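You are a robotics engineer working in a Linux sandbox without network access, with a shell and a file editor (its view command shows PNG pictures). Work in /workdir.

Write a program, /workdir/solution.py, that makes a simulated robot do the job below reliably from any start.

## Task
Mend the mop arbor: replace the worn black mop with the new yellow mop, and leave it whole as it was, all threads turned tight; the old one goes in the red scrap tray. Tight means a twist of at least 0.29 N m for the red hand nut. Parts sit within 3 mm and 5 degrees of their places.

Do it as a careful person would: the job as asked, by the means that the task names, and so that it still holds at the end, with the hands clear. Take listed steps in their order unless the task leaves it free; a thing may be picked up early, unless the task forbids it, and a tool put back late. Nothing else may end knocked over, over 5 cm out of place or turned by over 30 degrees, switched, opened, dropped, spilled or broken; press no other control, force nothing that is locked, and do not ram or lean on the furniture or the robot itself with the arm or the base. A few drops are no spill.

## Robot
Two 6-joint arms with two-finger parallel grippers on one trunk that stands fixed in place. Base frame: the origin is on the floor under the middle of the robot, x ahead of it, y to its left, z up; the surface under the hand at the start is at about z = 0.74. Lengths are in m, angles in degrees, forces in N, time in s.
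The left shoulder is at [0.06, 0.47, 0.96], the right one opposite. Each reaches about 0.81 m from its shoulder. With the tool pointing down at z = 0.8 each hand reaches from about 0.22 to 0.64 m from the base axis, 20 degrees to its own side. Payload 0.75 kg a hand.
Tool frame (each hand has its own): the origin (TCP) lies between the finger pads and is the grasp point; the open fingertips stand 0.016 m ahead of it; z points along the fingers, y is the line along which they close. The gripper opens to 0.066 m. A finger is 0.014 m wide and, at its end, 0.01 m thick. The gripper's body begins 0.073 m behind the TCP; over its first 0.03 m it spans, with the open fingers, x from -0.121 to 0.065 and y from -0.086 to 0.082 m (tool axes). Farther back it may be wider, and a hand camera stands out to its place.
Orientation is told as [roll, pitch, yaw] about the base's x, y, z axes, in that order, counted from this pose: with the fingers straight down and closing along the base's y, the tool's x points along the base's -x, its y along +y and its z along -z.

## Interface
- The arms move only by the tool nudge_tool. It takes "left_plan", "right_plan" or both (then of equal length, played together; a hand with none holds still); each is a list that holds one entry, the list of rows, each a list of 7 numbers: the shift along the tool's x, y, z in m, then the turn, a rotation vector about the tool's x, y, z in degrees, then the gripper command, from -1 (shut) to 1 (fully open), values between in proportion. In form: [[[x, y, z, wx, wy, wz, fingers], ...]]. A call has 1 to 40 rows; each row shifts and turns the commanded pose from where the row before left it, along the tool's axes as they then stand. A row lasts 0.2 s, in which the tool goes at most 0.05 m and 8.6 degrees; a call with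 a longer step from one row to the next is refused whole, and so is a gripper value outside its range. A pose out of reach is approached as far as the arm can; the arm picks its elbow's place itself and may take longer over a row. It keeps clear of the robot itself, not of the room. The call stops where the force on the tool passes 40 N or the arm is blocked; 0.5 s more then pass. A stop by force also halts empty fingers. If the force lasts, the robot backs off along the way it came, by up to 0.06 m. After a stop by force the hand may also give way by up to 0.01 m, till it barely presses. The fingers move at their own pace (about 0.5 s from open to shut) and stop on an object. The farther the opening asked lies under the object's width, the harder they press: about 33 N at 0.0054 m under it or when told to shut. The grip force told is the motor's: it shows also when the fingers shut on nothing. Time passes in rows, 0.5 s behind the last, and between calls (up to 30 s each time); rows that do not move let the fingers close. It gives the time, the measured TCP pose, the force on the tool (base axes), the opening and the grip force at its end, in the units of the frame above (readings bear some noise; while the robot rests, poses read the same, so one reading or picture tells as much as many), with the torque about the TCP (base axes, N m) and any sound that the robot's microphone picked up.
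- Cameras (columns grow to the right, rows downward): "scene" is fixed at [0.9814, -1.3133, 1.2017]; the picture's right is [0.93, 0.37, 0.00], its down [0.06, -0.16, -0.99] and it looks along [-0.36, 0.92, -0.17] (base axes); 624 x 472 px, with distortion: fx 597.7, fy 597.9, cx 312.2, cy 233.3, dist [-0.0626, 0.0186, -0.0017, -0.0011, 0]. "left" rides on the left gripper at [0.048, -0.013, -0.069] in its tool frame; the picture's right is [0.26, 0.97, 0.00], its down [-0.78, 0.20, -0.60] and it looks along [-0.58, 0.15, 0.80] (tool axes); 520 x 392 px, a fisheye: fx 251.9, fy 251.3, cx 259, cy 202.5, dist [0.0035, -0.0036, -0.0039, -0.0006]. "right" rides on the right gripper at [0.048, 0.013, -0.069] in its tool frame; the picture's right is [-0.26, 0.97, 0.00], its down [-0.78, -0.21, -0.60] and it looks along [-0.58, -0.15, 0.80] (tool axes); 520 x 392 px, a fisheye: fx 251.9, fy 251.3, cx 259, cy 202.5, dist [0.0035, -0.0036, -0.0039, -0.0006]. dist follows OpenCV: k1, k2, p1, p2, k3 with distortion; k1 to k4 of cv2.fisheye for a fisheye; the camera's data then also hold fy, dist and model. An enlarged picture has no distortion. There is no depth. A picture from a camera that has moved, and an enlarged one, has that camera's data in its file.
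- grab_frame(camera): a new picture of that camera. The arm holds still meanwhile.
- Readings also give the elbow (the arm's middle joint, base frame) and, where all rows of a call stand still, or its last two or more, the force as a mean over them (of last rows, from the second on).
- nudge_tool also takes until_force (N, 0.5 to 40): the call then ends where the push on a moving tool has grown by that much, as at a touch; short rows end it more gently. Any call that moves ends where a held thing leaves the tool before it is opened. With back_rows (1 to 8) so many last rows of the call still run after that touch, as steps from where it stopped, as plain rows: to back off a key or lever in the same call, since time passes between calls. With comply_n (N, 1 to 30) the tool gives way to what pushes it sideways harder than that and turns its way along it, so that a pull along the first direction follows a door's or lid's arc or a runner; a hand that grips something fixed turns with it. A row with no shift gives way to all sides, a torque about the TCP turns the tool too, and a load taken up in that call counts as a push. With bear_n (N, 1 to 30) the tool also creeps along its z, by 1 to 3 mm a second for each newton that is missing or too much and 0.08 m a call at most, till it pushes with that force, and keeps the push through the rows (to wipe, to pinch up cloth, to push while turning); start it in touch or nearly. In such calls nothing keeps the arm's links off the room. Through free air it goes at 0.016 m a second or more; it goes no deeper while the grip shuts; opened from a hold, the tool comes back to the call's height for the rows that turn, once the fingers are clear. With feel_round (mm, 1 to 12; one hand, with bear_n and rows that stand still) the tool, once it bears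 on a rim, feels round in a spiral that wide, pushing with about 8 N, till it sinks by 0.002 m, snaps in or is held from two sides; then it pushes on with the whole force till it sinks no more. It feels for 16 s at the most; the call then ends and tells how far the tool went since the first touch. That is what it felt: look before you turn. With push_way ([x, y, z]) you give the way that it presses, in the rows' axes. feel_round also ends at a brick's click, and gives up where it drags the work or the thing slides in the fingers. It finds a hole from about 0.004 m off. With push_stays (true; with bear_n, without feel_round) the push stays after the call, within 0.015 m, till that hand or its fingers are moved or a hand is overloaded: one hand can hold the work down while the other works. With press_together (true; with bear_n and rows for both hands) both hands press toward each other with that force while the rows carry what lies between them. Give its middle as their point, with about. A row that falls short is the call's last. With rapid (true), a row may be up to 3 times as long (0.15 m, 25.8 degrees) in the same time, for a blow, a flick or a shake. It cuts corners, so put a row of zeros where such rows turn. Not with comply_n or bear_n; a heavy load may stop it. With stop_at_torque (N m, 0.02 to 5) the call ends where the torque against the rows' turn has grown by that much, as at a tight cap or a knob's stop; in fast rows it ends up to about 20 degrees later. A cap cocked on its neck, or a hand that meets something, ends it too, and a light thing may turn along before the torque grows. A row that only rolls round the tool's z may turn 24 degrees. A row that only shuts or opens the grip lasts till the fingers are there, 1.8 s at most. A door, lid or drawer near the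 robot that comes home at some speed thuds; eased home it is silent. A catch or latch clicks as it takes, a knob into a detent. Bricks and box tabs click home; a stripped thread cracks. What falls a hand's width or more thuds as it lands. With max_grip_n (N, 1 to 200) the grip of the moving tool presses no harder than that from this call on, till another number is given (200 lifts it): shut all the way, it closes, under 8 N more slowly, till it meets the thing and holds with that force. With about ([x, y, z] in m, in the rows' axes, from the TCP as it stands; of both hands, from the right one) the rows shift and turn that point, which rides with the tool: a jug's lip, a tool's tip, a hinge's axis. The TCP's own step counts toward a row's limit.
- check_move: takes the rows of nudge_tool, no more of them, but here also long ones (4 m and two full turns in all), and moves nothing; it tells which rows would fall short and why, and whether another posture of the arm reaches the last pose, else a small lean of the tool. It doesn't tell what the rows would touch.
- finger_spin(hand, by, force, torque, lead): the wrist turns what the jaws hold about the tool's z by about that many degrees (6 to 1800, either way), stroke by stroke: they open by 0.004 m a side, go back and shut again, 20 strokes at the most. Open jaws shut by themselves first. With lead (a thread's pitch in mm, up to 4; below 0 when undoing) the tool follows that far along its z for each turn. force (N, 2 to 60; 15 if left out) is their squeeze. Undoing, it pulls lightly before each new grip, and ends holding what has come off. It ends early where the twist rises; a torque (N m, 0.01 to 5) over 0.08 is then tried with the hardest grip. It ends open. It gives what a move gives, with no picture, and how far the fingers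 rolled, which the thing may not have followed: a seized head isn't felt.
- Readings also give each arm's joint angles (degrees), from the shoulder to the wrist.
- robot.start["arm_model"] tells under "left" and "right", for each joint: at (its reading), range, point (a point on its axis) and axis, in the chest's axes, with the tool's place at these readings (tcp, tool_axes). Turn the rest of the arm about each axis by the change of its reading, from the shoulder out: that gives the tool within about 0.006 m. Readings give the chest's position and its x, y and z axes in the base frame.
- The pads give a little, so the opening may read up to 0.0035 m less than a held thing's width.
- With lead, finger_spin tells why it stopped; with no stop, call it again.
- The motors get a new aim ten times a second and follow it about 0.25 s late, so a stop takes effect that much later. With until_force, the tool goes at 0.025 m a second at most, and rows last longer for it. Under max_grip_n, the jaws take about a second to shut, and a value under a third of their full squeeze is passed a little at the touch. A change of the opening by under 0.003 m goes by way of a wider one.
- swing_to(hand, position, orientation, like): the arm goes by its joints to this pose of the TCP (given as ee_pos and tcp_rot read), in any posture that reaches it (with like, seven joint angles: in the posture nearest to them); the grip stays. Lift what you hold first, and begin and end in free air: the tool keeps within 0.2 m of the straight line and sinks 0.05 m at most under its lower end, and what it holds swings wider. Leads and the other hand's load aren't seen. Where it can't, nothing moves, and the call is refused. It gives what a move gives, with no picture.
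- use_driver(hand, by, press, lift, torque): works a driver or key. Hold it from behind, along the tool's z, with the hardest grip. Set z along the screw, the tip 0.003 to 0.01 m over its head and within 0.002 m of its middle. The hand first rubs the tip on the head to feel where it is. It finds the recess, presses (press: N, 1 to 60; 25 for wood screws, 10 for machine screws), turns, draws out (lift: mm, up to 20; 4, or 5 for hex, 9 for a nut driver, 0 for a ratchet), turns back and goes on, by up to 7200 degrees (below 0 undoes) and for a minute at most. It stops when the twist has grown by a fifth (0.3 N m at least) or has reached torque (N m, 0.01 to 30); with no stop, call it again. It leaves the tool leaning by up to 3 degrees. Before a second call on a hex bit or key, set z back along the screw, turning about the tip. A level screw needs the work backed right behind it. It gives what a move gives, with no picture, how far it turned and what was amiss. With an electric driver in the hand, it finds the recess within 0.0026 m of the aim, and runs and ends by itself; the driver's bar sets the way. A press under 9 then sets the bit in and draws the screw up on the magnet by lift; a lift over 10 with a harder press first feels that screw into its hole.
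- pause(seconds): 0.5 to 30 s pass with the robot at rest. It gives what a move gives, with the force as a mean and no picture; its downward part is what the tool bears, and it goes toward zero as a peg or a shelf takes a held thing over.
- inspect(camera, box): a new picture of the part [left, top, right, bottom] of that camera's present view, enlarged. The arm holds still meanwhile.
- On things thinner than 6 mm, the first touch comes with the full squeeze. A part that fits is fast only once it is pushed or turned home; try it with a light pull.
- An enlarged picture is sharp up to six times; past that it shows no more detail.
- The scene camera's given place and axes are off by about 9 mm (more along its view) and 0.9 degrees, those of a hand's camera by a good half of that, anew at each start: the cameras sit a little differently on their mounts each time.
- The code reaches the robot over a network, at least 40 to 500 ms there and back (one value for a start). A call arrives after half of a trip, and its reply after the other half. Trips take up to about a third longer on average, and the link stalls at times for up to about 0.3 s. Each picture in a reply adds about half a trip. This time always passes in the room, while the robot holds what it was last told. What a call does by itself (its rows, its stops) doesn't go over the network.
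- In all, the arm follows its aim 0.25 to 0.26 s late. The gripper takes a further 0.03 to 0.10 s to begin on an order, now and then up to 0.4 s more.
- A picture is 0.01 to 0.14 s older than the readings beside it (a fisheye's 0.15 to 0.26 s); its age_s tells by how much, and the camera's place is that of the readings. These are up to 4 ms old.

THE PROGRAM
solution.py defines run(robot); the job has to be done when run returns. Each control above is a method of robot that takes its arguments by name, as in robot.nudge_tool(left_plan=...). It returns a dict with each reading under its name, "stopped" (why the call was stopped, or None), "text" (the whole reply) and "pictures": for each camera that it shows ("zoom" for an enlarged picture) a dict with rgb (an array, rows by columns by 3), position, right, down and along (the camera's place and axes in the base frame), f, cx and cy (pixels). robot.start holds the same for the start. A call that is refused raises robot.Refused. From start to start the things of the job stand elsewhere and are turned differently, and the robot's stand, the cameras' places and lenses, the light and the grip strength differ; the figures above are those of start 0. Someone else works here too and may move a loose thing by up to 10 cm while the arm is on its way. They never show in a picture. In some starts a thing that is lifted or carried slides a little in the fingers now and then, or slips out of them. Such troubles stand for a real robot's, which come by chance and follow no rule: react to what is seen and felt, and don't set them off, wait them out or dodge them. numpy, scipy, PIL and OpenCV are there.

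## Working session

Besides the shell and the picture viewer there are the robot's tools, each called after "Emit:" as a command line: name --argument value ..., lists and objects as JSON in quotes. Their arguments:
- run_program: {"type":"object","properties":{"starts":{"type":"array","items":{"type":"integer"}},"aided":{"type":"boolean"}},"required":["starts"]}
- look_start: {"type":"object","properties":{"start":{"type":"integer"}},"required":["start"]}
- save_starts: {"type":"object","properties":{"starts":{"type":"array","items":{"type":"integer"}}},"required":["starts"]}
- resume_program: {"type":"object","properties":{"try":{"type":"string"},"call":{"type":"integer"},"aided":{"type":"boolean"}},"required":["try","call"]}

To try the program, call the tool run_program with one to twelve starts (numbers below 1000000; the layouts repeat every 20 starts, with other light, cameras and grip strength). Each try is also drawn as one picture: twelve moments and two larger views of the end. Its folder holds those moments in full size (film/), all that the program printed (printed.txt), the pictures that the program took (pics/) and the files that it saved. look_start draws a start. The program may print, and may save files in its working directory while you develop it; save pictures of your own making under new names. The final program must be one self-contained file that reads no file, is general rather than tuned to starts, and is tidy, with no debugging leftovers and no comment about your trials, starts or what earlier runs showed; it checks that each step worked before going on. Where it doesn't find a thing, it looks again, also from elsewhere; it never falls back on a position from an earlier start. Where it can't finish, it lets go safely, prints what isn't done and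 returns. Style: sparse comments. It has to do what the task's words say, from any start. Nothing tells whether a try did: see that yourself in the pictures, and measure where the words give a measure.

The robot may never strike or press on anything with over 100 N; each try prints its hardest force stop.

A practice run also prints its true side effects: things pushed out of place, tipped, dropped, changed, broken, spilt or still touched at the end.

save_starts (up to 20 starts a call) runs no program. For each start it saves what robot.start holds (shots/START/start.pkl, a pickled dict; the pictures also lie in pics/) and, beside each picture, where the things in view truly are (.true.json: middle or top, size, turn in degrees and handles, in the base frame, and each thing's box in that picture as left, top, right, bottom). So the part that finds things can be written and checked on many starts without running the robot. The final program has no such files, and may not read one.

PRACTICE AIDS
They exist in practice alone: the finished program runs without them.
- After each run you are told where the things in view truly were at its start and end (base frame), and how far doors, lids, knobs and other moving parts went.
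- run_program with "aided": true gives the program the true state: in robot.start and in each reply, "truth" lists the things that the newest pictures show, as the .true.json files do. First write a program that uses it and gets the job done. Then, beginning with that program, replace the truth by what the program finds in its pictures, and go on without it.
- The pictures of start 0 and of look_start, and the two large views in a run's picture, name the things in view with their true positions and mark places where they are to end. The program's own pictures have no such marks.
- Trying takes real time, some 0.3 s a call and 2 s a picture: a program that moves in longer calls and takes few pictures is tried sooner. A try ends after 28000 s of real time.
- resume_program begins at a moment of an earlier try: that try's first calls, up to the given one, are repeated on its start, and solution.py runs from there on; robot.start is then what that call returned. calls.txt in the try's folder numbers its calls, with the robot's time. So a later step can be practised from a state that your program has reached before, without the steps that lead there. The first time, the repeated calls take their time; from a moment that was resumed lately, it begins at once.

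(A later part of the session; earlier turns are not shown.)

```bash
cd /workdir; cat dev/p5_job.py | head -420
```

```text
def grip_place(part, pose, rot):
    """Where the TCP stands with the fingertips just over the part's shoulder, or round a part that lies on its rim."""
    foot, up, level = pose.foot, pose.up, part.grip_level
    if pose.upturned:
        foot, up, level = foot + part.height * up, -up, 0.002
    elif pose.toppled:
        return foot + np.mean(part.solids[0][2:]) * up - rot @ (PAD - 0.002 * Z)
    depth = max((PAD - corner) @ rot.T @ up for corner in FINGER[:2])
    return foot + (level + depth) * up - rot @ PAD


def upright_lean(up):
    """The hand's lean at which an axis, given in the tool's axes, points straight up."""
    return np.degrees(np.arctan2(-up[0], -up[2]))


class Job:
    def __init__(self, robot):
        self.robot = robot
        self.arm = Arm(robot, "left")
        self.mount = np.zeros(6)
        self.white = None
        self.bench = None
        self.high = TABLE + SHAFT_TOP + 0.06
        self.part = self.held = None
        self.fallen = set()

    # Looking

    def look(self):
        self.arm.rest()
        reply = self.robot.grab_frame(camera="left")
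        view = View(reply["pictures"]["left"], self.arm)
        view.place(self.arm, self.arm.offsets, self.mount)
        view.mask()
        view.white = table_colour(view) if self.white is None else self.white
        note_view(view, reply)
        return view

    def look_from(self, place, z, roll=0.0, lean=0.0):
        """Looks from over a place, or from as near to it as the arm gets."""
        arm = self.arm
        way = np.asarray(place)[:2] - arm.shoulder[:2]
        rot = hand_axes(arm.yaw_at(place) + roll, lean)
        for reach in np.arange(max(norm(way), 0.25), 0.2, -0.02):
            pos = at(arm.shoulder[:2] + reach * unit(way), z)
            if arm.reaches(pos, rot):
                self.travel(pos, rot)
                return self.look()
        raise Trouble("a place to look from is out of reach")

    def lookouts(self):
        for place in ((0.38, 0.32), (0.40, 0.12), (0.36, 0.55), (0.52, 0.25), (0.28, 0.2)):
            yield self.look_from(place, 1.05, 0, -15)

    def see(self, view, part, guess, aside, rise, tilt):
        """The part's pose in a picture, sought round the guess."""
        bench, hidden = self.bench, []
        if bench.on_shaft(guess) and part is not NUT and guess.foot[2] + part.height < bench.top[2] - 0.003:
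            hidden = [np.vstack([at(bench.axis, z) + 0.0105 * ring(Z, 8) for z in (guess.foot[2] + part.height, bench.top[2])])]
        view.mask(3, hidden)
        pose = locate(view, part, guess, aside, rise, tilt)
        if part is NUT and bench.on_shaft(pose) and self.held is None:
            # The nut's ring is too small to tell its distance, but its line of sight crosses the shaft.
            sight = pose.foot + part.height * Z - view.pos
            sight = sight / sight[2]
            pose.foot = pose.foot + sight * ((bench.axis - pose.foot[:2]) @ sight[:2]) / (sight[:2] @ sight[:2] + 0.02)
        note_pose(part, pose, guess)
        return pose

    def see_lying(self, view, part, guess, aside=0.015, rise=0.015, tilt=180):
        """The same for a small part that may have landed any way up."""
        view.mask(3, self.bench.lookalikes(part))
        pose = locate_by_colour(view, part, guess, aside, rise, tilt)
        if part is COLLAR and pose.upturned:
            pose = replace(pose, foot=pose.foot + part.height * pose.up, up=-pose.up)
        pose = self.bench.settled(part, pose, view.pos)
        note_pose(part, pose, guess, 'colour')
        return pose

    def survey(self, attempt):
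        """Looks round, calibrates the arm and its camera on the arbor and the new mop, and maps the table."""
        views, seen = [], {}
        for view in self.lookouts():
            views.append(view)
            for part, foot in ((NUT, TABLE + SEAT[NUT]), (YELLOW, TABLE)):
                place = spot(view, part, foot)
                if place is not None:
                    seen[part] = place
            if len(views) >= 3 and len(seen) == 2:
                break
        else:
            raise Trouble("the arbor and the new mop were not both found")
        arbor, new, swing = seen[NUT], seen[YELLOW], 12 * attempt
        views += [self.look_from(new, 1.0, swing, -10), self.look_from((arbor + new) / 2, 1.03, 50 + swing)]
        for z, roll, lean in ((1.02, 110, 0), (0.98, 55, 0), (0.98, -70, 0), (0.98, 0, 15), (0.98, 0, -18), (0.965, 0, 0)):
            views.append(self.look_from(arbor, z, roll + swing, lean))
        self.arm.offsets, self.mount, table, axis, new = calibrate(self.arm, views)
        self.arm.read(self.arm.reply)
        self.white = np.median([view.white for view in views[:5]], 0)
        self.bench = Bench(views, table, axis, new)
        self.high = table + SHAFT_TOP + 0.06
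        note_keep(offsets=self.arm.offsets, mount=self.mount, table=table, axis=axis, new=new, start={k: v for k, v in self.robot.start.items() if k != 'pictures'})
        note_frame(self.bench)

    def examine(self, part, guess, aside=0.01, rise=0.006, tilt=6):
        """Looks at the guessed pose from just over it. Gives the part's pose, or None."""
        rot = self.grip_axes(part, guess)
        if rot is None:
            view = self.look_from(guess.foot, self.high)
        else:
            self.travel(grip_place(part, guess, rot) + 0.05 * Z, rot)
            view = self.look()
        pose = self.see(view, part, guess, aside, rise, tilt)
        if pose.share < 0.6 or not pose.good:
            wider = self.see(view, part, guess, 0.02, 0.015, 25)
            pose = wider if wider.good and wider.share > pose.share + 0.1 else pose
        return pose if pose.good else None

    def examine_sidelong(self, part, guess):
        """Looks at a small part from the side, which shows what way up it lies. Gives its pose, or None."""
        arm = self.arm
        for roll in (0, 80, -80, 130, -130):
            yaw = arm.yaw_at(guess.foot) + roll
            pos, rot = at(guess.foot - 0.15 * turn(Z * np.radians(yaw)) @ X, self.high), hand_axes(yaw, 15)
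            if norm((pos - arm.shoulder)[:2]) > 0.22 and arm.reaches(pos, rot):
                self.travel(pos, rot)
                pose = self.see_lying(self.look(), part, guess)
                if pose.good and pose.toppled:
                    above = self.see_lying(self.look_from(pose.foot, self.high - 0.02, 0, -15), part, pose, 0.008, 0.008, 10)
                    return above if above.good else pose
                if pose.good or pose.tint < 0.2:
                    return pose if pose.good else None
        return None

    def search(self, view, part):
        """The poses at which a picture seems to show the part, the likeliest first."""
        bench = self.bench
        mops = {other: pose for other, pose in bench.places.items() if other is not part and other.radius > 0.05}
        cloth = max(pose.foot[2] + other.band[2] for other, pose in mops.items() if bench.on_shaft(pose))

        def guesses(seek):
            return ([guess for guess in seek(view, part, bench.table) if bench.accessible(guess)]
                    + [guess for guess in seek(view, part, cloth) if bench.off_axis(guess) < 0.09])

        view.mask()
        poses = [self.see(view, part, guess, 0.012, 0.015, 25) for guess in guesses(candidates)]
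        if part in TUMBLING:
            view.mask(3, bench.lookalikes(part))
            poses += [self.see_lying(view, part, guess) for guess in guesses(patches)]
        for z in np.arange(bench.seat(part)[2], bench.top[2] + 0.01, 0.02):
            poses.append(self.see(view, part, Pose(at(bench.axis, z), Z), 0.012, 0.015, 25))
        if part is FLANGE:
            # A mop's steel hub looks much like it.
            poses = [pose for pose in poses if all(norm(pose.foot - mop.foot) > 0.007 for mop in mops.values())]
        return sorted((pose for pose in poses if pose.good), key=lambda pose: -pose.share)

    def find(self, part):
        """Brings the open hand over the part and gives its pose."""
        bench = self.bench
        last = bench.places[part]
        near = (self.look_from(last.foot, 1.0, roll, -15) for roll in (0, 100, -100))
        elsewhere = (guess for view in chain(near, self.lookouts()) for guess in self.search(view, part)[:2])
        for guess in chain([last], elsewhere):
            pose = None
            if part in TUMBLING and not bench.on_shaft(guess) and (part in self.fallen or guess is not last):
                pose = self.examine_sidelong(part, guess)
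            if pose is not None and pose.toppled:
                self.fallen.add(part)
            elif pose is not None or not guess.toppled:
                pose = self.examine(part, pose or guess)
            if pose is not None:
                if not pose.toppled:
                    self.fallen.discard(part)
                bench.places[part] = pose
                return pose
        raise Trouble(f"the {part.name} was not found")

    def find_tray(self):
        bench = self.bench
        near = [] if bench.tray is None else [bench.tray[0]]
        for view in chain((self.look_from(place, 1.0) for place in near), self.lookouts()):
            tray = find_tray([view], bench.table)
            if tray is not None:
                bench.tray = tray
                return
        raise Trouble("the scrap tray was not found")

    # Moving

    def aloft(self, place, rot):
        """The hand's axes at the safe height over a place: those given, or with less lean. None if out of reach."""
        lean = angle(rot[:, 2], -Z)
        for limit in (lean, 28, 15, 0):
            eased = turn(unit(np.cross(Z, rot[:, 2])) * np.radians(max(0, lean - limit))) @ rot
            if self.arm.reaches(at(place, max(place[2], self.high)), eased):
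                return eased
        return None

    def approachable(self, pos, rot):
        return self.arm.reaches(pos, rot) and self.arm.reaches(pos + 0.1 * Z, rot) and self.aloft(pos, rot) is not None

    def climb(self, pos, rot):
        """Goes straight up or down; the lean changes only well above the table."""
        arm = self.arm
        level = self.bench.table + 0.12 if self.bench else TABLE
        if angle(rot[:, 2], arm.rot[:, 2]) > 8 and (pos[2] - level) * (arm.pos[2] - level) < 0:
            arm.move(at(pos, level), rot if pos[2] < level else None, 0.02)
        arm.move(pos, rot, 0.02)

    def rise(self):
        arm = self.arm
        if arm.pos[2] < self.high - 0.015:
            rot = self.aloft(arm.pos, arm.rot)
            self.climb(at(arm.pos, self.high), arm.rot if rot is None else rot)

    def travel(self, pos, rot):
        """Goes to a pose, by way of the safe height unless it is nearly there."""
        arm = self.arm
        if norm((pos - arm.pos)[:2]) > 0.02 or norm(turn_of(rot @ arm.rot.T)) > 0.2:
            over, eased = at(pos, max(pos[2], self.high)), self.aloft(pos, rot)
            if eased is None:
                raise OutOfReach("a pose is out of reach")
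            self.rise()
            rolls = np.array([arm.roll_at(arm.pos, arm.rot), arm.roll_at(over, eased)])
            try:
                if abs(rolls[1] - rolls[0] + arm.yaw_at(over) - arm.yaw_at(arm.pos)) > 150:
                    raise OutOfReach("the wrist has to go the long way round")
                arm.move(over, eased, 0.03)
            except OutOfReach:
                between = at(arm.shoulder[:2] + 0.38 * unit((arm.pos + pos - 2 * arm.shoulder)[:2]), self.high)
                arm.move(between, hand_axes(arm.yaw_at(between) + rolls.mean()), 0.03)
                arm.move(over, eased, 0.03)
        if norm(pos - arm.pos) > 0.01 or norm(turn_of(rot @ arm.rot.T)) > 0.04:
            self.climb(pos, rot)

    def grip_axes(self, part, pose):
        """The way of holding the hand that keeps it clearest of everything else, or None."""
        arm, bench = self.arm, self.bench
        natural = arm.yaw_at(pose.foot)
        if bench.on_shaft(pose):
            return hand_axes(natural, BLACK_LEAN if part is BLACK else 0)
        obstacles = bench.obstacles(part)
        obstacles = obstacles[obstacles[:, 2] > outline(part, pose)[:, 2].min() + 0.002]
        options = []
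        for roll, lean in product(range(-150, 151, 10), (0, 10, -10, 20, -20, 28, -28, 36, -35, 46)):
            rot = hand_axes(natural + roll, lean)
            pos, up = grip_place(part, pose, rot), rot.T @ pose.up
            along, across = upright_lean(up), abs(np.degrees(np.arcsin(up[1])))
            if pose.toppled:
                cost = max(0, abs(along - np.clip(along, *LEANS)) - 15) / 8 + abs(lean) / 100 + max(0, across - 5) / 2
            else:
                cost = abs(along - BLACK_LEAN * (part is BLACK)) / 15 + max(0, across - 3) / 3 + 50 * (abs(along) > 33)
            if pos[2] - overhang(rot) > bench.table + 0.004 and across < 25:
                room = clearance(obstacles, pos, rot)
                options.append((cost + abs(roll) / 100 + 400 * max(0, 0.012 - room), room, pos, rot))
        for _, room, pos, rot in sorted(options, key=lambda option: option[0]):
            if room > -0.004 and self.approachable(pos, rot):
                note('  grip axes', round(arm.roll_at(pos, rot)), round(upright_lean(rot[2])), room)
                return rot
        return None

    def held_pose(self):
        return Pose(self.arm.pos + self.arm.rot @ self.held.foot, self.arm.rot @ self.held.up)

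    def hold(self, part, pose):
        """Notes how the part lies in the fingers, which centre it between them."""
        arm = self.arm
        self.part = part
        self.held = Pose(arm.rot.T @ (pose.foot - arm.pos) * [1, 0, 1], unit(arm.rot.T @ pose.up * [1, 0, 1]))

    def gripping(self):
        return self.held is not None and -0.005 < self.arm.gap - self.part.grip_width < 0.003

    def check_grip(self):
        if not self.gripping():
            raise Trouble(f"the {self.part.name} has slipped")

    def check_held(self):
        """Measures anew how the part lies in the fingers, and gives its pose."""
        arm, part = self.arm, self.part
        view = self.look()
        self.check_grip()
        if abs(self.held_lean()) > 40:
            return self.held_pose()
        pose = self.see(view, part, self.held_pose(), 0.006, 0.005, 8)
        if pose.share < 0.6 or not pose.good:
            wider = self.see(view, part, self.held_pose(), 0.012, 0.01, 35)
            pose = wider if wider.good and wider.share > pose.share + 0.1 else pose
        if not pose.good:
            raise Trouble(f"the {part.name} is not seen in the fingers")
        self.held = Pose(arm.rot.T @ (pose.foot - arm.pos), unit(arm.rot.T @ pose.up * [1, 0, 1]))
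        note('  held', self.held.foot * 1000, self.held_lean())
        return pose

    def held_lean(self):
        return upright_lean(self.held.up)

    def level_axes(self, place, roll=0.0, more=0.0):
        """The hand's axes over a place at which the held part is level, or leans by so much more."""
        return hand_axes(self.arm.yaw_at(place) + roll, np.clip(self.held_lean(), *LEANS) + more)

    def tool_place(self, foot, rot):
        return foot - rot @ self.held.foot

    def release(self):
        arm, bench = self.arm, self.bench
        if self.held is not None:
            pose = self.held_pose()
            if not self.gripping() and bench.off_axis(pose) > BROWN.radius:
                pose.foot[2] = min(pose.foot[2], bench.table + self.part.height * pose.toppled)
            if not self.gripping() or pose.tilt > 15:
                self.fallen.add(self.part)
            bench.places[self.part] = pose
        self.part = self.held = None
        arm.grip(FULL_GAP)
        if arm.gap < FULL_GAP - 0.004:
            arm.rest(4)

    def close_on(self, part, pose):
        arm = self.arm
        arm.grip(0, max_grip_n=60)
        self.hold(part, pose)
        if not self.gripping():
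            arm.rest(4)
        note_arm(arm, 'gripped')
        if not self.gripping():
            raise Trouble(f"the fingers did not close on the {part.name}")

    def reach_for(self, part, pose, rot):
        """Lowers the open fingers round the part, and makes sure by sight that it is between them."""
        arm = self.arm
        self.travel(grip_place(part, pose, rot) + 0.05 * Z, rot)
        if pose.toppled:
            arm.glide(grip_place(part, pose, rot), rot)
            arm.settle(grip_place(part, pose, rot), rot, within=0.0015, tries=3)
            note_arm(arm, 'down blind ' + str(((grip_place(part, pose, rot) - arm.pos) * 1000).round(1)))
            return pose
        for _ in range(3):
            arm.glide(grip_place(part, pose, rot), rot)
            pose = self.see(self.look(), part, pose, 0.007, 0.004, 5)
            if not pose.good:
                raise Trouble(f"the {part.name} is not where it was")
            miss = grip_place(part, pose, arm.rot) - arm.pos
            note_arm(arm, 'down ' + str((miss * 1000).round(1)))
            along, across = abs(miss @ np.c_[np.cross(rot[:, 1], Z), rot[:, 1]])
            if along < 0.0025 and across < 0.0035 and miss[2] > -0.0018:
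                return pose
            arm.move(arm.pos + 0.012 * Z, rot, 0.006)
        raise Trouble(f"the fingers did not get round the {part.name}")

    def slide(self, height):
        """Moves the held part along the shaft till its foot is at that height. Where it sticks, it is eased and twisted."""
        arm, bench = self.arm, self.bench
        way = np.sign(height - self.held_pose().foot[2])
        rot, stride, stuck = hand_axes(arm.yaw_at(bench.axis) + arm.wrist, self.held_lean()), 0.006, 0
        while (height - self.held_pose().foot[2]) * way > 0.0015:
            foot = self.held_pose().foot
            step = way * min(stride, abs(height - foot[2]) + 0.001)
            aim = at((foot[:2] + 2 * bench.axis) / 3, foot[2] + step)
            arm.move(self.tool_place(aim, rot), rot, 0.004, free_below=13)
            gone = (self.held_pose().foot[2] - foot[2]) * way
            note_arm(arm, 'slide %.1f of %.1f %s' % (gone * 1000, step * 1000, ((self.held_pose().foot[:2] - bench.axis) * 1000).round(1)))
            self.check_grip()
            if way < 0 and self.held_pose().foot[2] < height + 0.003:
                return
            if gone > abs(step) / 3:
                stride = 0.012
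                continue
            stuck, stride = stuck + 1, 0.008
            if stuck > 5:
                raise Trouble(f"the {self.part.name} sticks on the shaft")
            if stuck > 1:
                arm.press(arm.pos - way * 0.002 * Z, rot)
                self.check_held()
                rot = hand_axes(arm.yaw_at(bench.axis) + arm.wrist + 10 * (-1) ** stuck, self.held_lean())

    def take(self, part, pose):
        """Grips the part and lifts it clear."""
        arm, bench = self.arm, self.bench
        if part is NUT and bench.on_shaft(pose):
            self.unscrew(pose)
        else:
            rot = self.grip_axes(part, pose)
            if rot is None:
                raise Trouble(f"the hand cannot get at the {part.name}")
            pose = self.reach_for(part, pose, rot)
            self.close_on(part, pose)
        if bench.on_shaft(pose):
            self.slide(bench.top[2] + 0.004)
            arm.move(arm.pos + 0.022 * Z, None, 0.012)
            return
        under = BROWN.radius + part.radius + 0.012 - bench.off_axis(pose)
        if under > 0 and pose.foot[2] < bench.seat(BROWN)[2]:
            arm.move(arm.pos + 0.006 * Z, rot, 0.004)
            arm.move(arm.pos + at(under * unit(pose.foot[:2] - bench.axis), 0), rot, 0.006)
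        arm.move(arm.pos + 0.025 * Z, rot, 0.008)
        self.check_held()

    def resting_place(self, place, rot):
        """Where the TCP stands when the held part touches down at a place, or the hand is as low as it may go."""
        points = outline(self.part, Pose(rot @ self.held.foot, rot @ self.held.up))
        pos = place - at(points.mean(0), points[:, 2].min())
        return at(pos, max(pos[2], self.bench.table + overhang(rot) + 0.006))

    def set_down(self, place):
        """Lowers the held part, as upright as the hand can hold it, till it bears on the place, and lets go."""
        arm = self.arm
        obstacles, options = self.bench.obstacles(self.part), []
        askew = not -30 < self.held_lean() < 40
        for more, roll in product(-np.sign(self.held_lean()) * np.arange(0, 31, 6) if askew else (0, 5, 10, 15), ROLLS):
            rot = self.level_axes(place, roll, more)
            pos = self.resting_place(place, rot)
            if self.approachable(pos, rot):
                cramped = max(0, 0.016 - clearance(obstacles, pos, rot))
                options.append((abs(roll) / 100 + abs(more) / (8 if askew else 1) + 400 * cramped, roll, more))
        if not options:
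            raise Trouble(f"the place for the {self.part.name} is out of reach")
        _, roll, more = min(options)
        note('  set down', min(options), self.held_lean())
```

```bash
cd /workdir; sed -n 420,660p dev/p5_job.py; cat dev/dbg.py
```

```text
        note('  set down', min(options), self.held_lean())
        rot = self.level_axes(place, roll, more)
        self.travel(self.resting_place(place, rot) + 0.05 * Z, rot)
        with suppress(Trouble):
            self.check_held()
        self.check_grip()
        rot = self.level_axes(place, roll, more)
        pos = self.resting_place(place, rot)
        arm.glide(pos + 0.005 * Z, rot)
        arm.press(pos - 0.001 * Z, rot)
        note_arm(arm, 'placed ' + str(((arm.pos - pos) * 1000).round(1)))
        self.release()

    def put_on_shaft(self):
        """Threads the held part onto the shaft and lowers it as far as the hand can follow."""
        arm, bench, part = self.arm, self.bench, self.part
        if not -25 < self.held_lean() < 38:
            raise Trouble(f"the {part.name} hangs askew in the fingers")
        rot = self.level_axes(bench.axis)
        self.travel(self.tool_place(bench.top + 0.028 * Z, rot), rot)
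        self.check_held()
        for shift in (0 * X, 0 * X, X, -X, Y, -Y):
            rot, aim = self.level_axes(bench.axis), bench.top + 0.0015 * shift
            arm.glide(self.tool_place(aim + 0.007 * Z, rot), rot)
            arm.settle(self.tool_place(aim + 0.005 * Z, rot), rot, self.held.foot, 0.001, 0.003, 4)
            note_arm(arm, 'over shaft ' + str(((self.held_pose().foot - bench.top) * 1000).round(1)))
            arm.press(self.tool_place(aim - 0.007 * Z, rot), rot)
            pose = self.check_held()
            note_arm(arm, 'entered ' + str(((pose.foot - bench.top) * 1000).round(1)) + ' %.1f' % pose.tilt)
            if pose.foot[2] < bench.top[2] - 0.003 and bench.off_axis(pose) < 0.003 and pose.tilt < 7:
                break
            arm.move(arm.pos + 0.024 * Z, rot, 0.006)
            self.check_held()
        else:
            raise Trouble(f"the {part.name} does not go onto the shaft")
        self.slide(self.lowest())
        self.release()
        bench.places[part] = Pose(bench.seat(part) + THREAD_LENGTH * (part is NUT) * Z, Z)

    def lowest(self):
        """How far down the shaft the held part can be taken before it seats or the palm meets the shaft."""
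        lean = np.radians(abs(self.held_lean()))
        depth = (self.held.foot[2] + PALM - 0.006) / np.cos(lean) - 0.01 * np.tan(lean)
        return max(self.bench.seat(self.part)[2] + THREAD_LENGTH * (self.part is NUT), self.bench.top[2] - depth)

    def let_go(self):
        """After a mishap: puts down whatever is still held, and raises the open hand."""
        for _ in range(3):
            with suppress(Trouble):
                if self.gripping() and self.bench.on_shaft(self.held_pose()):
                    self.slide(self.lowest())
                elif self.gripping():
                    self.set_down(self.spot_for(self.part))
                break
        for _ in range(3):
            with suppress(Trouble):
                self.release()
                self.rise()
                return

    # The nut's thread

    def grip_nut(self, height, roll):
        """Rolls the open hand back and grips the nut on the shaft."""
        arm = self.arm
        self.release()
        pose, rot = Pose(at(self.bench.axis, height), Z), hand_axes(arm.yaw_at(self.bench.axis) + roll)
        arm.roll(arm.wrist - roll)
        arm.settle(grip_place(NUT, pose, rot), rot, within=0.0013, tries=4)
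        self.close_on(NUT, pose)

    def unscrew(self, pose):
        arm, seat = self.arm, self.bench.seat(NUT)[2]
        height = max(self.reach_for(NUT, pose, self.grip_axes(NUT, pose)).foot[2], seat)
        for _ in range(10):
            self.grip_nut(height, -150)
            if height < seat + THREAD_LENGTH - 0.001 or _ > 0:
                note_break(arm, _)
                arm.roll(arm.wrist - 150, PITCH)
                height = min(height + PITCH * 300 / 360, seat + THREAD_LENGTH)
            if height > seat + THREAD_LENGTH - 0.0015:
                self.hold(NUT, Pose(at(self.bench.axis, height), Z))
                before = arm.pos
                arm.press(before + 0.007 * Z)
                note_arm(arm, 'pulled %.1f' % ((arm.pos[2] - before[2]) * 1000))
                if arm.pos[2] - before[2] > 0.0025:
                    return
        raise Trouble("the nut does not come off")

    def screw_down(self, pose):
        """Turns the nut down, then tightens it by the wrist's twist less its friction."""
        arm, seat = self.arm, self.bench.seat(NUT)[2]
        height = max(self.reach_for(NUT, pose, self.grip_axes(NUT, pose)).foot[2], seat)
        self.grip_nut(height, 150)
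        frictions = []
        for stroke in range(10):
            self.grip_nut(height, 150) if stroke else arm.press(arm.pos - 0.0015 * Z)
            try:
                arm.roll(300, PITCH, 12 if height > seat + 0.003 else 6, stop_at_torque=0.25)
            except Stopped:
                break
            note_arm(arm, 'turned %.2f' % arm.twist)
            frictions.append(arm.twist)
            height = max(height - PITCH * 300 / 360, seat)
        else:
            raise Trouble("the nut does not take the thread")
        note_arm(arm, 'stop %.2f' % arm.twist)
        pose = self.check_held()
        if pose.foot[2] > seat + 0.003:
            arm.roll(arm.wrist - 150, PITCH)
            raise Trouble("the nut binds before it is down")
        friction = np.clip(np.median(frictions), 0.05, 0.25) if frictions else 0.17
        for _ in range(30):
            if arm.twist - friction > TIGHTENING:
                note_arm(arm, 'tight %.2f %.2f' % (arm.twist, friction))
                return
            if arm.wrist < -160:
                self.grip_nut(seat, 0)
            arm.roll(2)
            note_arm(arm, 'more %.2f' % arm.twist)
        raise Trouble("the nut does not get tight")

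    # The job

    def retry(self, action, times=6):
        for attempt in range(times):
            try:
                if action(attempt) is not False:
                    return
            except Trouble as trouble:
                note('TROUBLE', trouble, self.arm.reply['time'], self.arm.pos)
                self.let_go()
                if attempt == times - 1:
                    raise
        raise Trouble("a part does not stay where it is put")

    def spot_for(self, part):
        """A place for the part that leaves room for those still to come off."""
        bench = self.bench
        stacked = {other for other, pose in bench.places.items() if bench.on_shaft(pose)}
        waiting = [other for other in PARKED if other is not part and {other, BLACK} <= stacked]
        for parts in ([part] + waiting, [part]):
            spots = bench.spots(parts, self.arm)
            if part in spots:
                return at(spots[part], bench.table)
        if part is BLUE and WHITE not in stacked:
            return bench.places[WHITE].foot + WHITE.height * Z
        raise Trouble(f"there is no room for the {part.name}")

    def choose_spot(self, part):
        place = self.spot_for(part)
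        for _ in range(3):
            self.bench.update_free(self.look_from(place, 0.99, 0, -15), place[:2])
            before, place = place, self.spot_for(part)
            if norm(place - before) < 0.04:
                break
        note('spot', part.name, place)
        return place

    def bring(self, part, choose, deliver, arrived, aim=None):
        """Chooses a place, fetches the part and delivers it, again and again till it is seen to have arrived."""
        def step(attempt):
            nonlocal aim
            note('==', part.name, attempt, self.arm.reply['time'])
            if aim is not None and arrived(self.find(part), aim):
                return True
            aim = choose()
            self.take(part, self.find(part))
            deliver(aim)
            return False

        self.retry(step, 12)

    def park(self, part):
        def arrived(pose, place):
            return norm(pose.foot - place) < 0.03 and abs(pose.foot[2] - place[2]) < 0.005 and pose.tilt < 8

        self.bring(part, lambda: self.choose_spot(part), self.set_down, arrived)

    def tray_floor(self):
        self.find_tray()
        return at(self.bench.tray[0], self.bench.table + TRAY_FLOOR)

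    def scrap(self, aim=None):
        def arrived(pose, floor):
            if pose.foot[2] > floor[2] + 0.008 or pose.tilt > 8:
                return False
            self.find_tray()
            return self.bench.beyond_tray(pose.foot[:2]) < 0.01 - BLACK.radius

        self.bring(BLACK, self.tray_floor, self.set_down, arrived, aim)

    def fit(self, part, aim=None):
        def arrived(pose, seat):
            over = pose.foot[2] - seat[2] - THREAD_LENGTH * (part is NUT)
            return self.bench.off_axis(pose) < 0.004 and over < 0.0035 and pose.tilt < 7

        self.bring(part, lambda: self.bench.seat(part), lambda _: self.put_on_shaft(), arrived, aim)
        if part is not NUT:
            self.bench.places[part] = Pose(self.bench.seat(part), Z)

    def fasten(self, attempt):
        seat = self.bench.seat(NUT)
        if attempt > 0:
            self.fit(NUT, seat)
        self.screw_down(self.bench.places[NUT])
        self.release()
        self.bench.places[NUT] = Pose(seat, Z)
        if norm(self.find(NUT).foot - seat) > 0.003:
            raise Trouble("the nut is not down on the collar")

    def steps(self):
        yield "look the bench over", lambda: self.retry(self.survey, 3)
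        for part in PARKED:
            yield f"take off the {part.name}", lambda part=part: self.park(part)
        yield "put the black mop in the scrap tray", self.scrap
        for part in (YELLOW,) + PARKED[::-1]:
            yield f"put on the {part.name}", lambda part=part: self.fit(part)
        yield "tighten the nut", lambda: self.retry(self.fasten, 4)
        yield "see that the black mop is still in the tray", lambda: self.scrap(self.bench.places[BLACK].foot)


def run(robot):
    other = Arm(robot, "right")
    with suppress(Trouble):
        other.move(at(other.shoulder[:2] + [0.27, 0.17], 1.08), hand_axes(30), 0.035)
    job = Job(robot)
    note_job(job)
    if TEST: return note_test(job)
    steps = list(job.steps())
    for index, (_, step) in enumerate(steps):
        try:
            step()
        except Trouble as trouble:
            job.let_go()
            print(f"Stopped: {trouble}. Not done: {'; '.join(name for name, _ in steps[index:])}.")
            return
    job.let_go()
    print("The yellow mop is on, the nut is tight and the black mop is in the scrap tray.")
import pickle
np.set_printoptions(precision=4, suppress=True, linewidth=200)
LOG=open('out.txt','w',buffering=1)
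VLOG=open('views.pkl','wb')
LAST={}
def note(*a):
    print(*[round(float(x),4) if isinstance(x,(float,np.floating)) else (x.round(4 if abs(x).max()<2 else 1) if isinstance(x,np.ndarray) else x) for x in a],file=LOG)
def note_arm(a,t):
    note(t,'t',a.reply['time'],'pos',a.pos,'z',np.degrees(a.rot[:2,2]).round(1),'F',a.force.round(1),'gap',a.gap,'q6',round(a.wrist),[l for l in a.reply['text'].split('\n') if not l.startswith(('left_','right_','chest','time','left joints','stopped','stops so'))] or '')
def note_view(v,reply,tag=''):
    d={k:x for k,x in vars(v).items() if k not in('smooth','clear','edges')}
    LAST['truth']=d['truth']=[t for t in reply.get('truth',[]) if 'centre' in t]; d['tag']=tag; d['time']=reply.get('time'); LAST['n']=LAST.get('n',-1)+1
    LAST.setdefault('T',{}); [LAST['T'].setdefault(t['name'],np.array(t['centre'])) for t in d['truth']]
    pickle.dump(d,VLOG); VLOG.flush()
def note_keep(**d):
    pickle.dump(dict(keep=d,n=LAST.get('n')),VLOG); VLOG.flush()
def note_frame(b):
    T=LAST['T']
    if 'red hand nut' in T and 'new yellow mop' in T:
        a,y=T['red hand nut'][:2],T['new yellow mop'][:2]; d0=y-a; d1=b.places[YELLOW].foot[:2]-b.axis
        R=turn(Z*(np.arctan2(d1[1],d1[0])-np.arctan2(d0[1],d0[0])))
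        LAST['M']=lambda p: R@(np.array(p)-at(a,0.74))+at(b.axis,b.table)
def note_pose(part,p,g,tag=''):
    t=[t for t in LAST.get('truth',[]) if all(w in t['name'] for w in part.name.split())]; e=''
    if t and 'M' in LAST: e='err %s true tilt %s'%(((p.foot+part.height/2*p.up-LAST['M'](t[0]['centre']))*1000).round(1),t[0]['tilt'])
    note('  see'+tag[:1],LAST['n'],part.name,p.foot,'tilt %.1f share %.2f tint %.2f'%(p.tilt,p.share,p.tint),'moved',((p.foot-g.foot)*1000).round(1),e)
    note_keep(what='see',tag=tag,part=part.name,guess=(g.foot,g.up),pose=(p.foot,p.up,p.share,p.tint))
def note_job(j): LAST['job']=j
def note_break(a,k):
    if k==0 and BREAK:
        for i in range(14): a.roll(-2); note('break',round(a.wrist,1),round(a.twist,2))
BREAK=False
SLOG=open('sends.pkl','wb')
def note_send(a,rows,options,reply):
    if a.side=='left':
        pickle.dump(dict(rows=np.array(rows),options=options,q=a.joints.copy(),pos=a.read_pos,rot=a.read_rot,F=a.force,M=reply['left_moment'],stopped=reply['stopped'],t=reply['time'],gap=a.gap,fingers=a.fingers,text=reply['text']),SLOG); SLOG.flush()
        if reply['stopped']: note_arm(a,'STOP '+reply['stopped'][:90])


TEST=None
```

Emit:
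run_program --starts '[6,12,9,15,16,17]' --aided true

```text
start 6: the program ran to its end; ended at 808 s after 563 calls; force stops 0; side effects: none; picture: runs/024_start6/film.png
truly, at the start (base frame, m): brown arbor mop middle [0.347, 0.126, 0.781], turned -45.0 degrees; new yellow mop middle [0.289, 0.321, 0.751], turned 102.0 degrees; blue arbor mop middle [0.347, 0.126, 0.825], turned -45.0 degrees; white arbor mop middle [0.347, 0.126, 0.847], turned -45.0 degrees; steel clamp flange middle [0.347, 0.126, 0.864], turned -45.0 degrees; brass collar middle [0.347, 0.126, 0.876], turned -45.0 degrees; red hand nut middle [0.347, 0.126, 0.891], turned -45.0 degrees; worn black mop middle [0.347, 0.126, 0.803], turned -45.0 degrees; red scrap tray top [0.587, 0.084, 0.744], turned -45.0 degrees; leaflet middle [0.667, 0.447, 0.873], turned -45.0 degrees; red scrap tray middle [0.587, 0.084, 0.755], turned -45.0 degrees
truly, at the end (base frame, m): brown arbor mop middle [0.346, 0.126, 0.781], turned -45.0 degrees; new yellow mop middle [0.347, 0.126, 0.803], turned 54.0 degrees; blue arbor mop middle [0.347, 0.127, 0.825], turned -45.0 degrees; white arbor mop middle [0.346, 0.126, 0.847], turned -40.0 degrees; steel clamp flange middle [0.347, 0.126, 0.864], turned -7.0 degrees; brass collar middle [0.346, 0.127, 0.876], turned -58.0 degrees; red hand nut middle [0.347, 0.126, 0.891], turned -176.0 degrees; worn black mop middle [0.586, 0.086, 0.755], turned -31.0 degrees; red scrap tray top [0.587, 0.084, 0.744], turned -45.0 degrees; red scrap tray middle [0.587, 0.084, 0.755], turned -45.0 degrees; leaflet middle [0.667, 0.447, 0.873], turned -45.0 degrees
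The yellow mop is on, the nut is tight and the black mop is in the scrap tray.

start 12: the program ran to its end; ended at 1068 s after 633 calls; force stops 0; side effects: none; picture: runs/024_start12/film.png
truly, at the start (base frame, m): brown arbor mop middle [0.347, 0.126, 0.781], turned -45.0 degrees; new yellow mop middle [0.31, 0.328, 0.751], turned 111.0 degrees; blue arbor mop middle [0.347, 0.126, 0.825], turned -45.0 degrees; white arbor mop middle [0.347, 0.126, 0.847], turned -45.0 degrees; steel clamp flange middle [0.347, 0.126, 0.864], turned -45.0 degrees; brass collar middle [0.347, 0.126, 0.876], turned -45.0 degrees; red hand nut middle [0.347, 0.126, 0.891], turned -45.0 degrees; worn black mop middle [0.347, 0.126, 0.803], turned -45.0 degrees; red scrap tray top [0.587, 0.084, 0.744], turned -45.0 degrees
truly, at the end (base frame, m): brown arbor mop middle [0.346, 0.126, 0.781], turned -45.0 degrees; new yellow mop middle [0.347, 0.126, 0.803], turned 90.0 degrees; blue arbor mop middle [0.347, 0.125, 0.825], turned 34.0 degrees; white arbor mop middle [0.347, 0.126, 0.847], turned -35.0 degrees; steel clamp flange middle [0.346, 0.127, 0.864], turned -64.0 degrees; brass collar middle [0.346, 0.127, 0.876], turned -135.0 degrees; red hand nut middle [0.347, 0.126, 0.891], turned -168.0 degrees; worn black mop middle [0.586, 0.086, 0.755], turned -31.0 degrees; red scrap tray top [0.587, 0.084, 0.744], turned -45.0 degrees; red scrap tray middle [0.587, 0.084, 0.755], turned -45.0 degrees; leaflet middle [0.636, 0.448, 0.873], turned -42.0 degrees
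The yellow mop is on, the nut is tight and the black mop is in the scrap tray.

start 9: the program ran to its end; ended at 908 s after 593 calls; force stops 0; side effects: none; picture: runs/024_start9/film.png
truly, at the start (base frame, m): brown arbor mop middle [0.347, 0.126, 0.781], turned -45.0 degrees; new yellow mop middle [0.342, 0.394, 0.751], turned 66.0 degrees; blue arbor mop middle [0.347, 0.126, 0.825], turned -45.0 degrees; white arbor mop middle [0.347, 0.126, 0.847], turned -45.0 degrees; steel clamp flange middle [0.347, 0.126, 0.864], turned -45.0 degrees; brass collar middle [0.347, 0.126, 0.876], turned -45.0 degrees; red hand nut middle [0.347, 0.126, 0.891], turned -45.0 degrees; worn black mop middle [0.347, 0.126, 0.803], turned -45.0 degrees; red scrap tray top [0.587, 0.084, 0.744], turned -45.0 degrees
truly, at the end (base frame, m): brown arbor mop middle [0.347, 0.126, 0.781], turned -45.0 degrees; new yellow mop middle [0.347, 0.127, 0.803], turned 31.0 degrees; blue arbor mop middle [0.347, 0.127, 0.825], turned -26.0 degrees; white arbor mop middle [0.346, 0.127, 0.847], turned -75.0 degrees; steel clamp flange middle [0.347, 0.127, 0.864], turned -72.0 degrees; brass collar middle [0.347, 0.127, 0.876], turned -43.0 degrees; red hand nut middle [0.347, 0.126, 0.891], turned -172.0 degrees; worn black mop middle [0.583, 0.084, 0.755], turned -32.0 degrees; red scrap tray top [0.587, 0.084, 0.744], turned -45.0 degrees; red scrap tray middle [0.587, 0.084, 0.755], turned -45.0 degrees; leaflet middle [0.667, 0.447, 0.873], turned -45.0 degrees
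The yellow mop is on, the nut is tight and the black mop is in the scrap tray.

start 15: the program ran to its end; ended at 1104 s after 736 calls; force stops 0; side effects: none; picture: runs/024_start15/film.png
truly, at the start (base frame, m): brown arbor mop middle [0.347, 0.126, 0.781], turned -45.0 degrees; new yellow mop middle [0.328, 0.26, 0.751], turned 165.0 degrees; blue arbor mop middle [0.347, 0.126, 0.825], turned -45.0 degrees; white arbor mop middle [0.347, 0.126, 0.847], turned -45.0 degrees; steel clamp flange middle [0.347, 0.126, 0.864], turned -45.0 degrees; brass collar middle [0.347, 0.126, 0.876], turned -45.0 degrees; red hand nut middle [0.347, 0.126, 0.891], turned -45.0 degrees; worn black mop middle [0.347, 0.126, 0.803], turned -45.0 degrees; red scrap tray top [0.587, 0.084, 0.744], turned -45.0 degrees; red scrap tray middle [0.587, 0.084, 0.755], turned -45.0 degrees
truly, at the end (base frame, m): brown arbor mop middle [0.346, 0.126, 0.781], turned -45.0 degrees; new yellow mop middle [0.347, 0.126, 0.803], turned 143.0 degrees; blue arbor mop middle [0.347, 0.126, 0.825], turned -45.0 degrees; white arbor mop middle [0.347, 0.126, 0.847], turned -94.0 degrees; steel clamp flange middle [0.347, 0.127, 0.864], turned -29.0 degrees; brass collar middle [0.347, 0.126, 0.876], turned -35.0 degrees; red hand nut middle [0.347, 0.126, 0.891], turned -174.0 degrees; worn black mop middle [0.586, 0.083, 0.755], turned -31.0 degrees; red scrap tray top [0.587, 0.084, 0.744], turned -45.0 degrees; red scrap tray middle [0.587, 0.084, 0.755], turned -45.0 degrees; leaflet middle [0.667, 0.447, 0.873], turned -45.0 degrees
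The yellow mop is on, the nut is tight and the black mop is in the scrap tray.

start 16: the program ran to its end; ended at 803 s after 580 calls; force stops 0; side effects: none; picture: runs/024_start16/film.png
truly, at the start (base frame, m): brown arbor mop middle [0.347, 0.126, 0.781], turned -45.0 degrees; new yellow mop middle [0.353, 0.438, 0.751], turned -81.0 degrees; blue arbor mop middle [0.347, 0.126, 0.825], turned -45.0 degrees; white arbor mop middle [0.347, 0.126, 0.847], turned -45.0 degrees; steel clamp flange middle [0.347, 0.126, 0.864], turned -45.0 degrees; brass collar middle [0.347, 0.126, 0.876], turned -45.0 degrees; red hand nut middle [0.347, 0.126, 0.891], turned -45.0 degrees; worn black mop middle [0.347, 0.126, 0.803], turned -45.0 degrees; red scrap tray top [0.587, 0.084, 0.744], turned -45.0 degrees; leaflet middle [0.668, 0.446, 0.873], turned -44.0 degrees; red scrap tray middle [0.587, 0.084, 0.755], turned -45.0 degrees
truly, at the end (base frame, m): brown arbor mop middle [0.347, 0.127, 0.781], turned -45.0 degrees; new yellow mop middle [0.346, 0.126, 0.803], turned -105.0 degrees; blue arbor mop middle [0.347, 0.125, 0.825], turned -21.0 degrees; white arbor mop middle [0.346, 0.127, 0.847], turned -55.0 degrees; steel clamp flange middle [0.346, 0.126, 0.864], turned -44.0 degrees; brass collar middle [0.346, 0.125, 0.876], turned -44.0 degrees; red hand nut middle [0.347, 0.126, 0.891], turned -166.0 degrees; worn black mop middle [0.588, 0.082, 0.755], turned -32.0 degrees; red scrap tray top [0.587, 0.084, 0.744], turned -45.0 degrees; red scrap tray middle [0.587, 0.084, 0.755], turned -45.0 degrees; leaflet middle [0.668, 0.446, 0.873], turned -44.0 degrees
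The yellow mop is on, the nut is tight and the black mop is in the scrap tray.

start 17: the program ran to its end; ended at 729 s after 542 calls; force stops 0; side effects: arbor yellow is still touched; picture: runs/024_start17/film.png
truly, at the start (base frame, m): brown arbor mop middle [0.347, 0.126, 0.781], turned -45.0 degrees; new yellow mop middle [0.305, 0.425, 0.751], turned 166.0 degrees; blue arbor mop middle [0.347, 0.126, 0.825], turned -45.0 degrees; white arbor mop middle [0.347, 0.126, 0.847], turned -45.0 degrees; steel clamp flange middle [0.347, 0.126, 0.864], turned -45.0 degrees; brass collar middle [0.347, 0.126, 0.876], turned -45.0 degrees; red hand nut middle [0.347, 0.126, 0.891], turned -45.0 degrees; worn black mop middle [0.347, 0.126, 0.803], turned -45.0 degrees; red scrap tray top [0.587, 0.084, 0.744], turned -45.0 degrees; red scrap tray middle [0.587, 0.084, 0.755], turned -45.0 degrees
truly, at the end (base frame, m): brown arbor mop middle [0.347, 0.126, 0.781], turned -45.0 degrees; new yellow mop middle [0.357, 0.114, 0.9], turned 71.0 degrees; blue arbor mop middle [0.276, 0.767, 0.751], turned -2.0 degrees; white arbor mop middle [0.346, 0.603, 0.751], turned 88.0 degrees; steel clamp flange middle [0.47, 0.367, 0.746], turned -130.0 degrees; brass collar middle [0.387, 0.312, 0.746], turned -21.0 degrees; red hand nut middle [0.475, 0.267, 0.749], turned -112.0 degrees; worn black mop middle [0.584, 0.084, 0.755], turned -33.0 degrees; red scrap tray top [0.587, 0.084, 0.744], turned -45.0 degrees; red scrap tray middle [0.587, 0.084, 0.755], turned -45.0 degrees
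Stopped: a pose is out of reach. Not done: put on the yellow mop; put on the blue mop; put on the white mop; put on the clamp flange; put on the collar; put on the hand nut; tighten the nut; see that the black mop is still in the tray.
```

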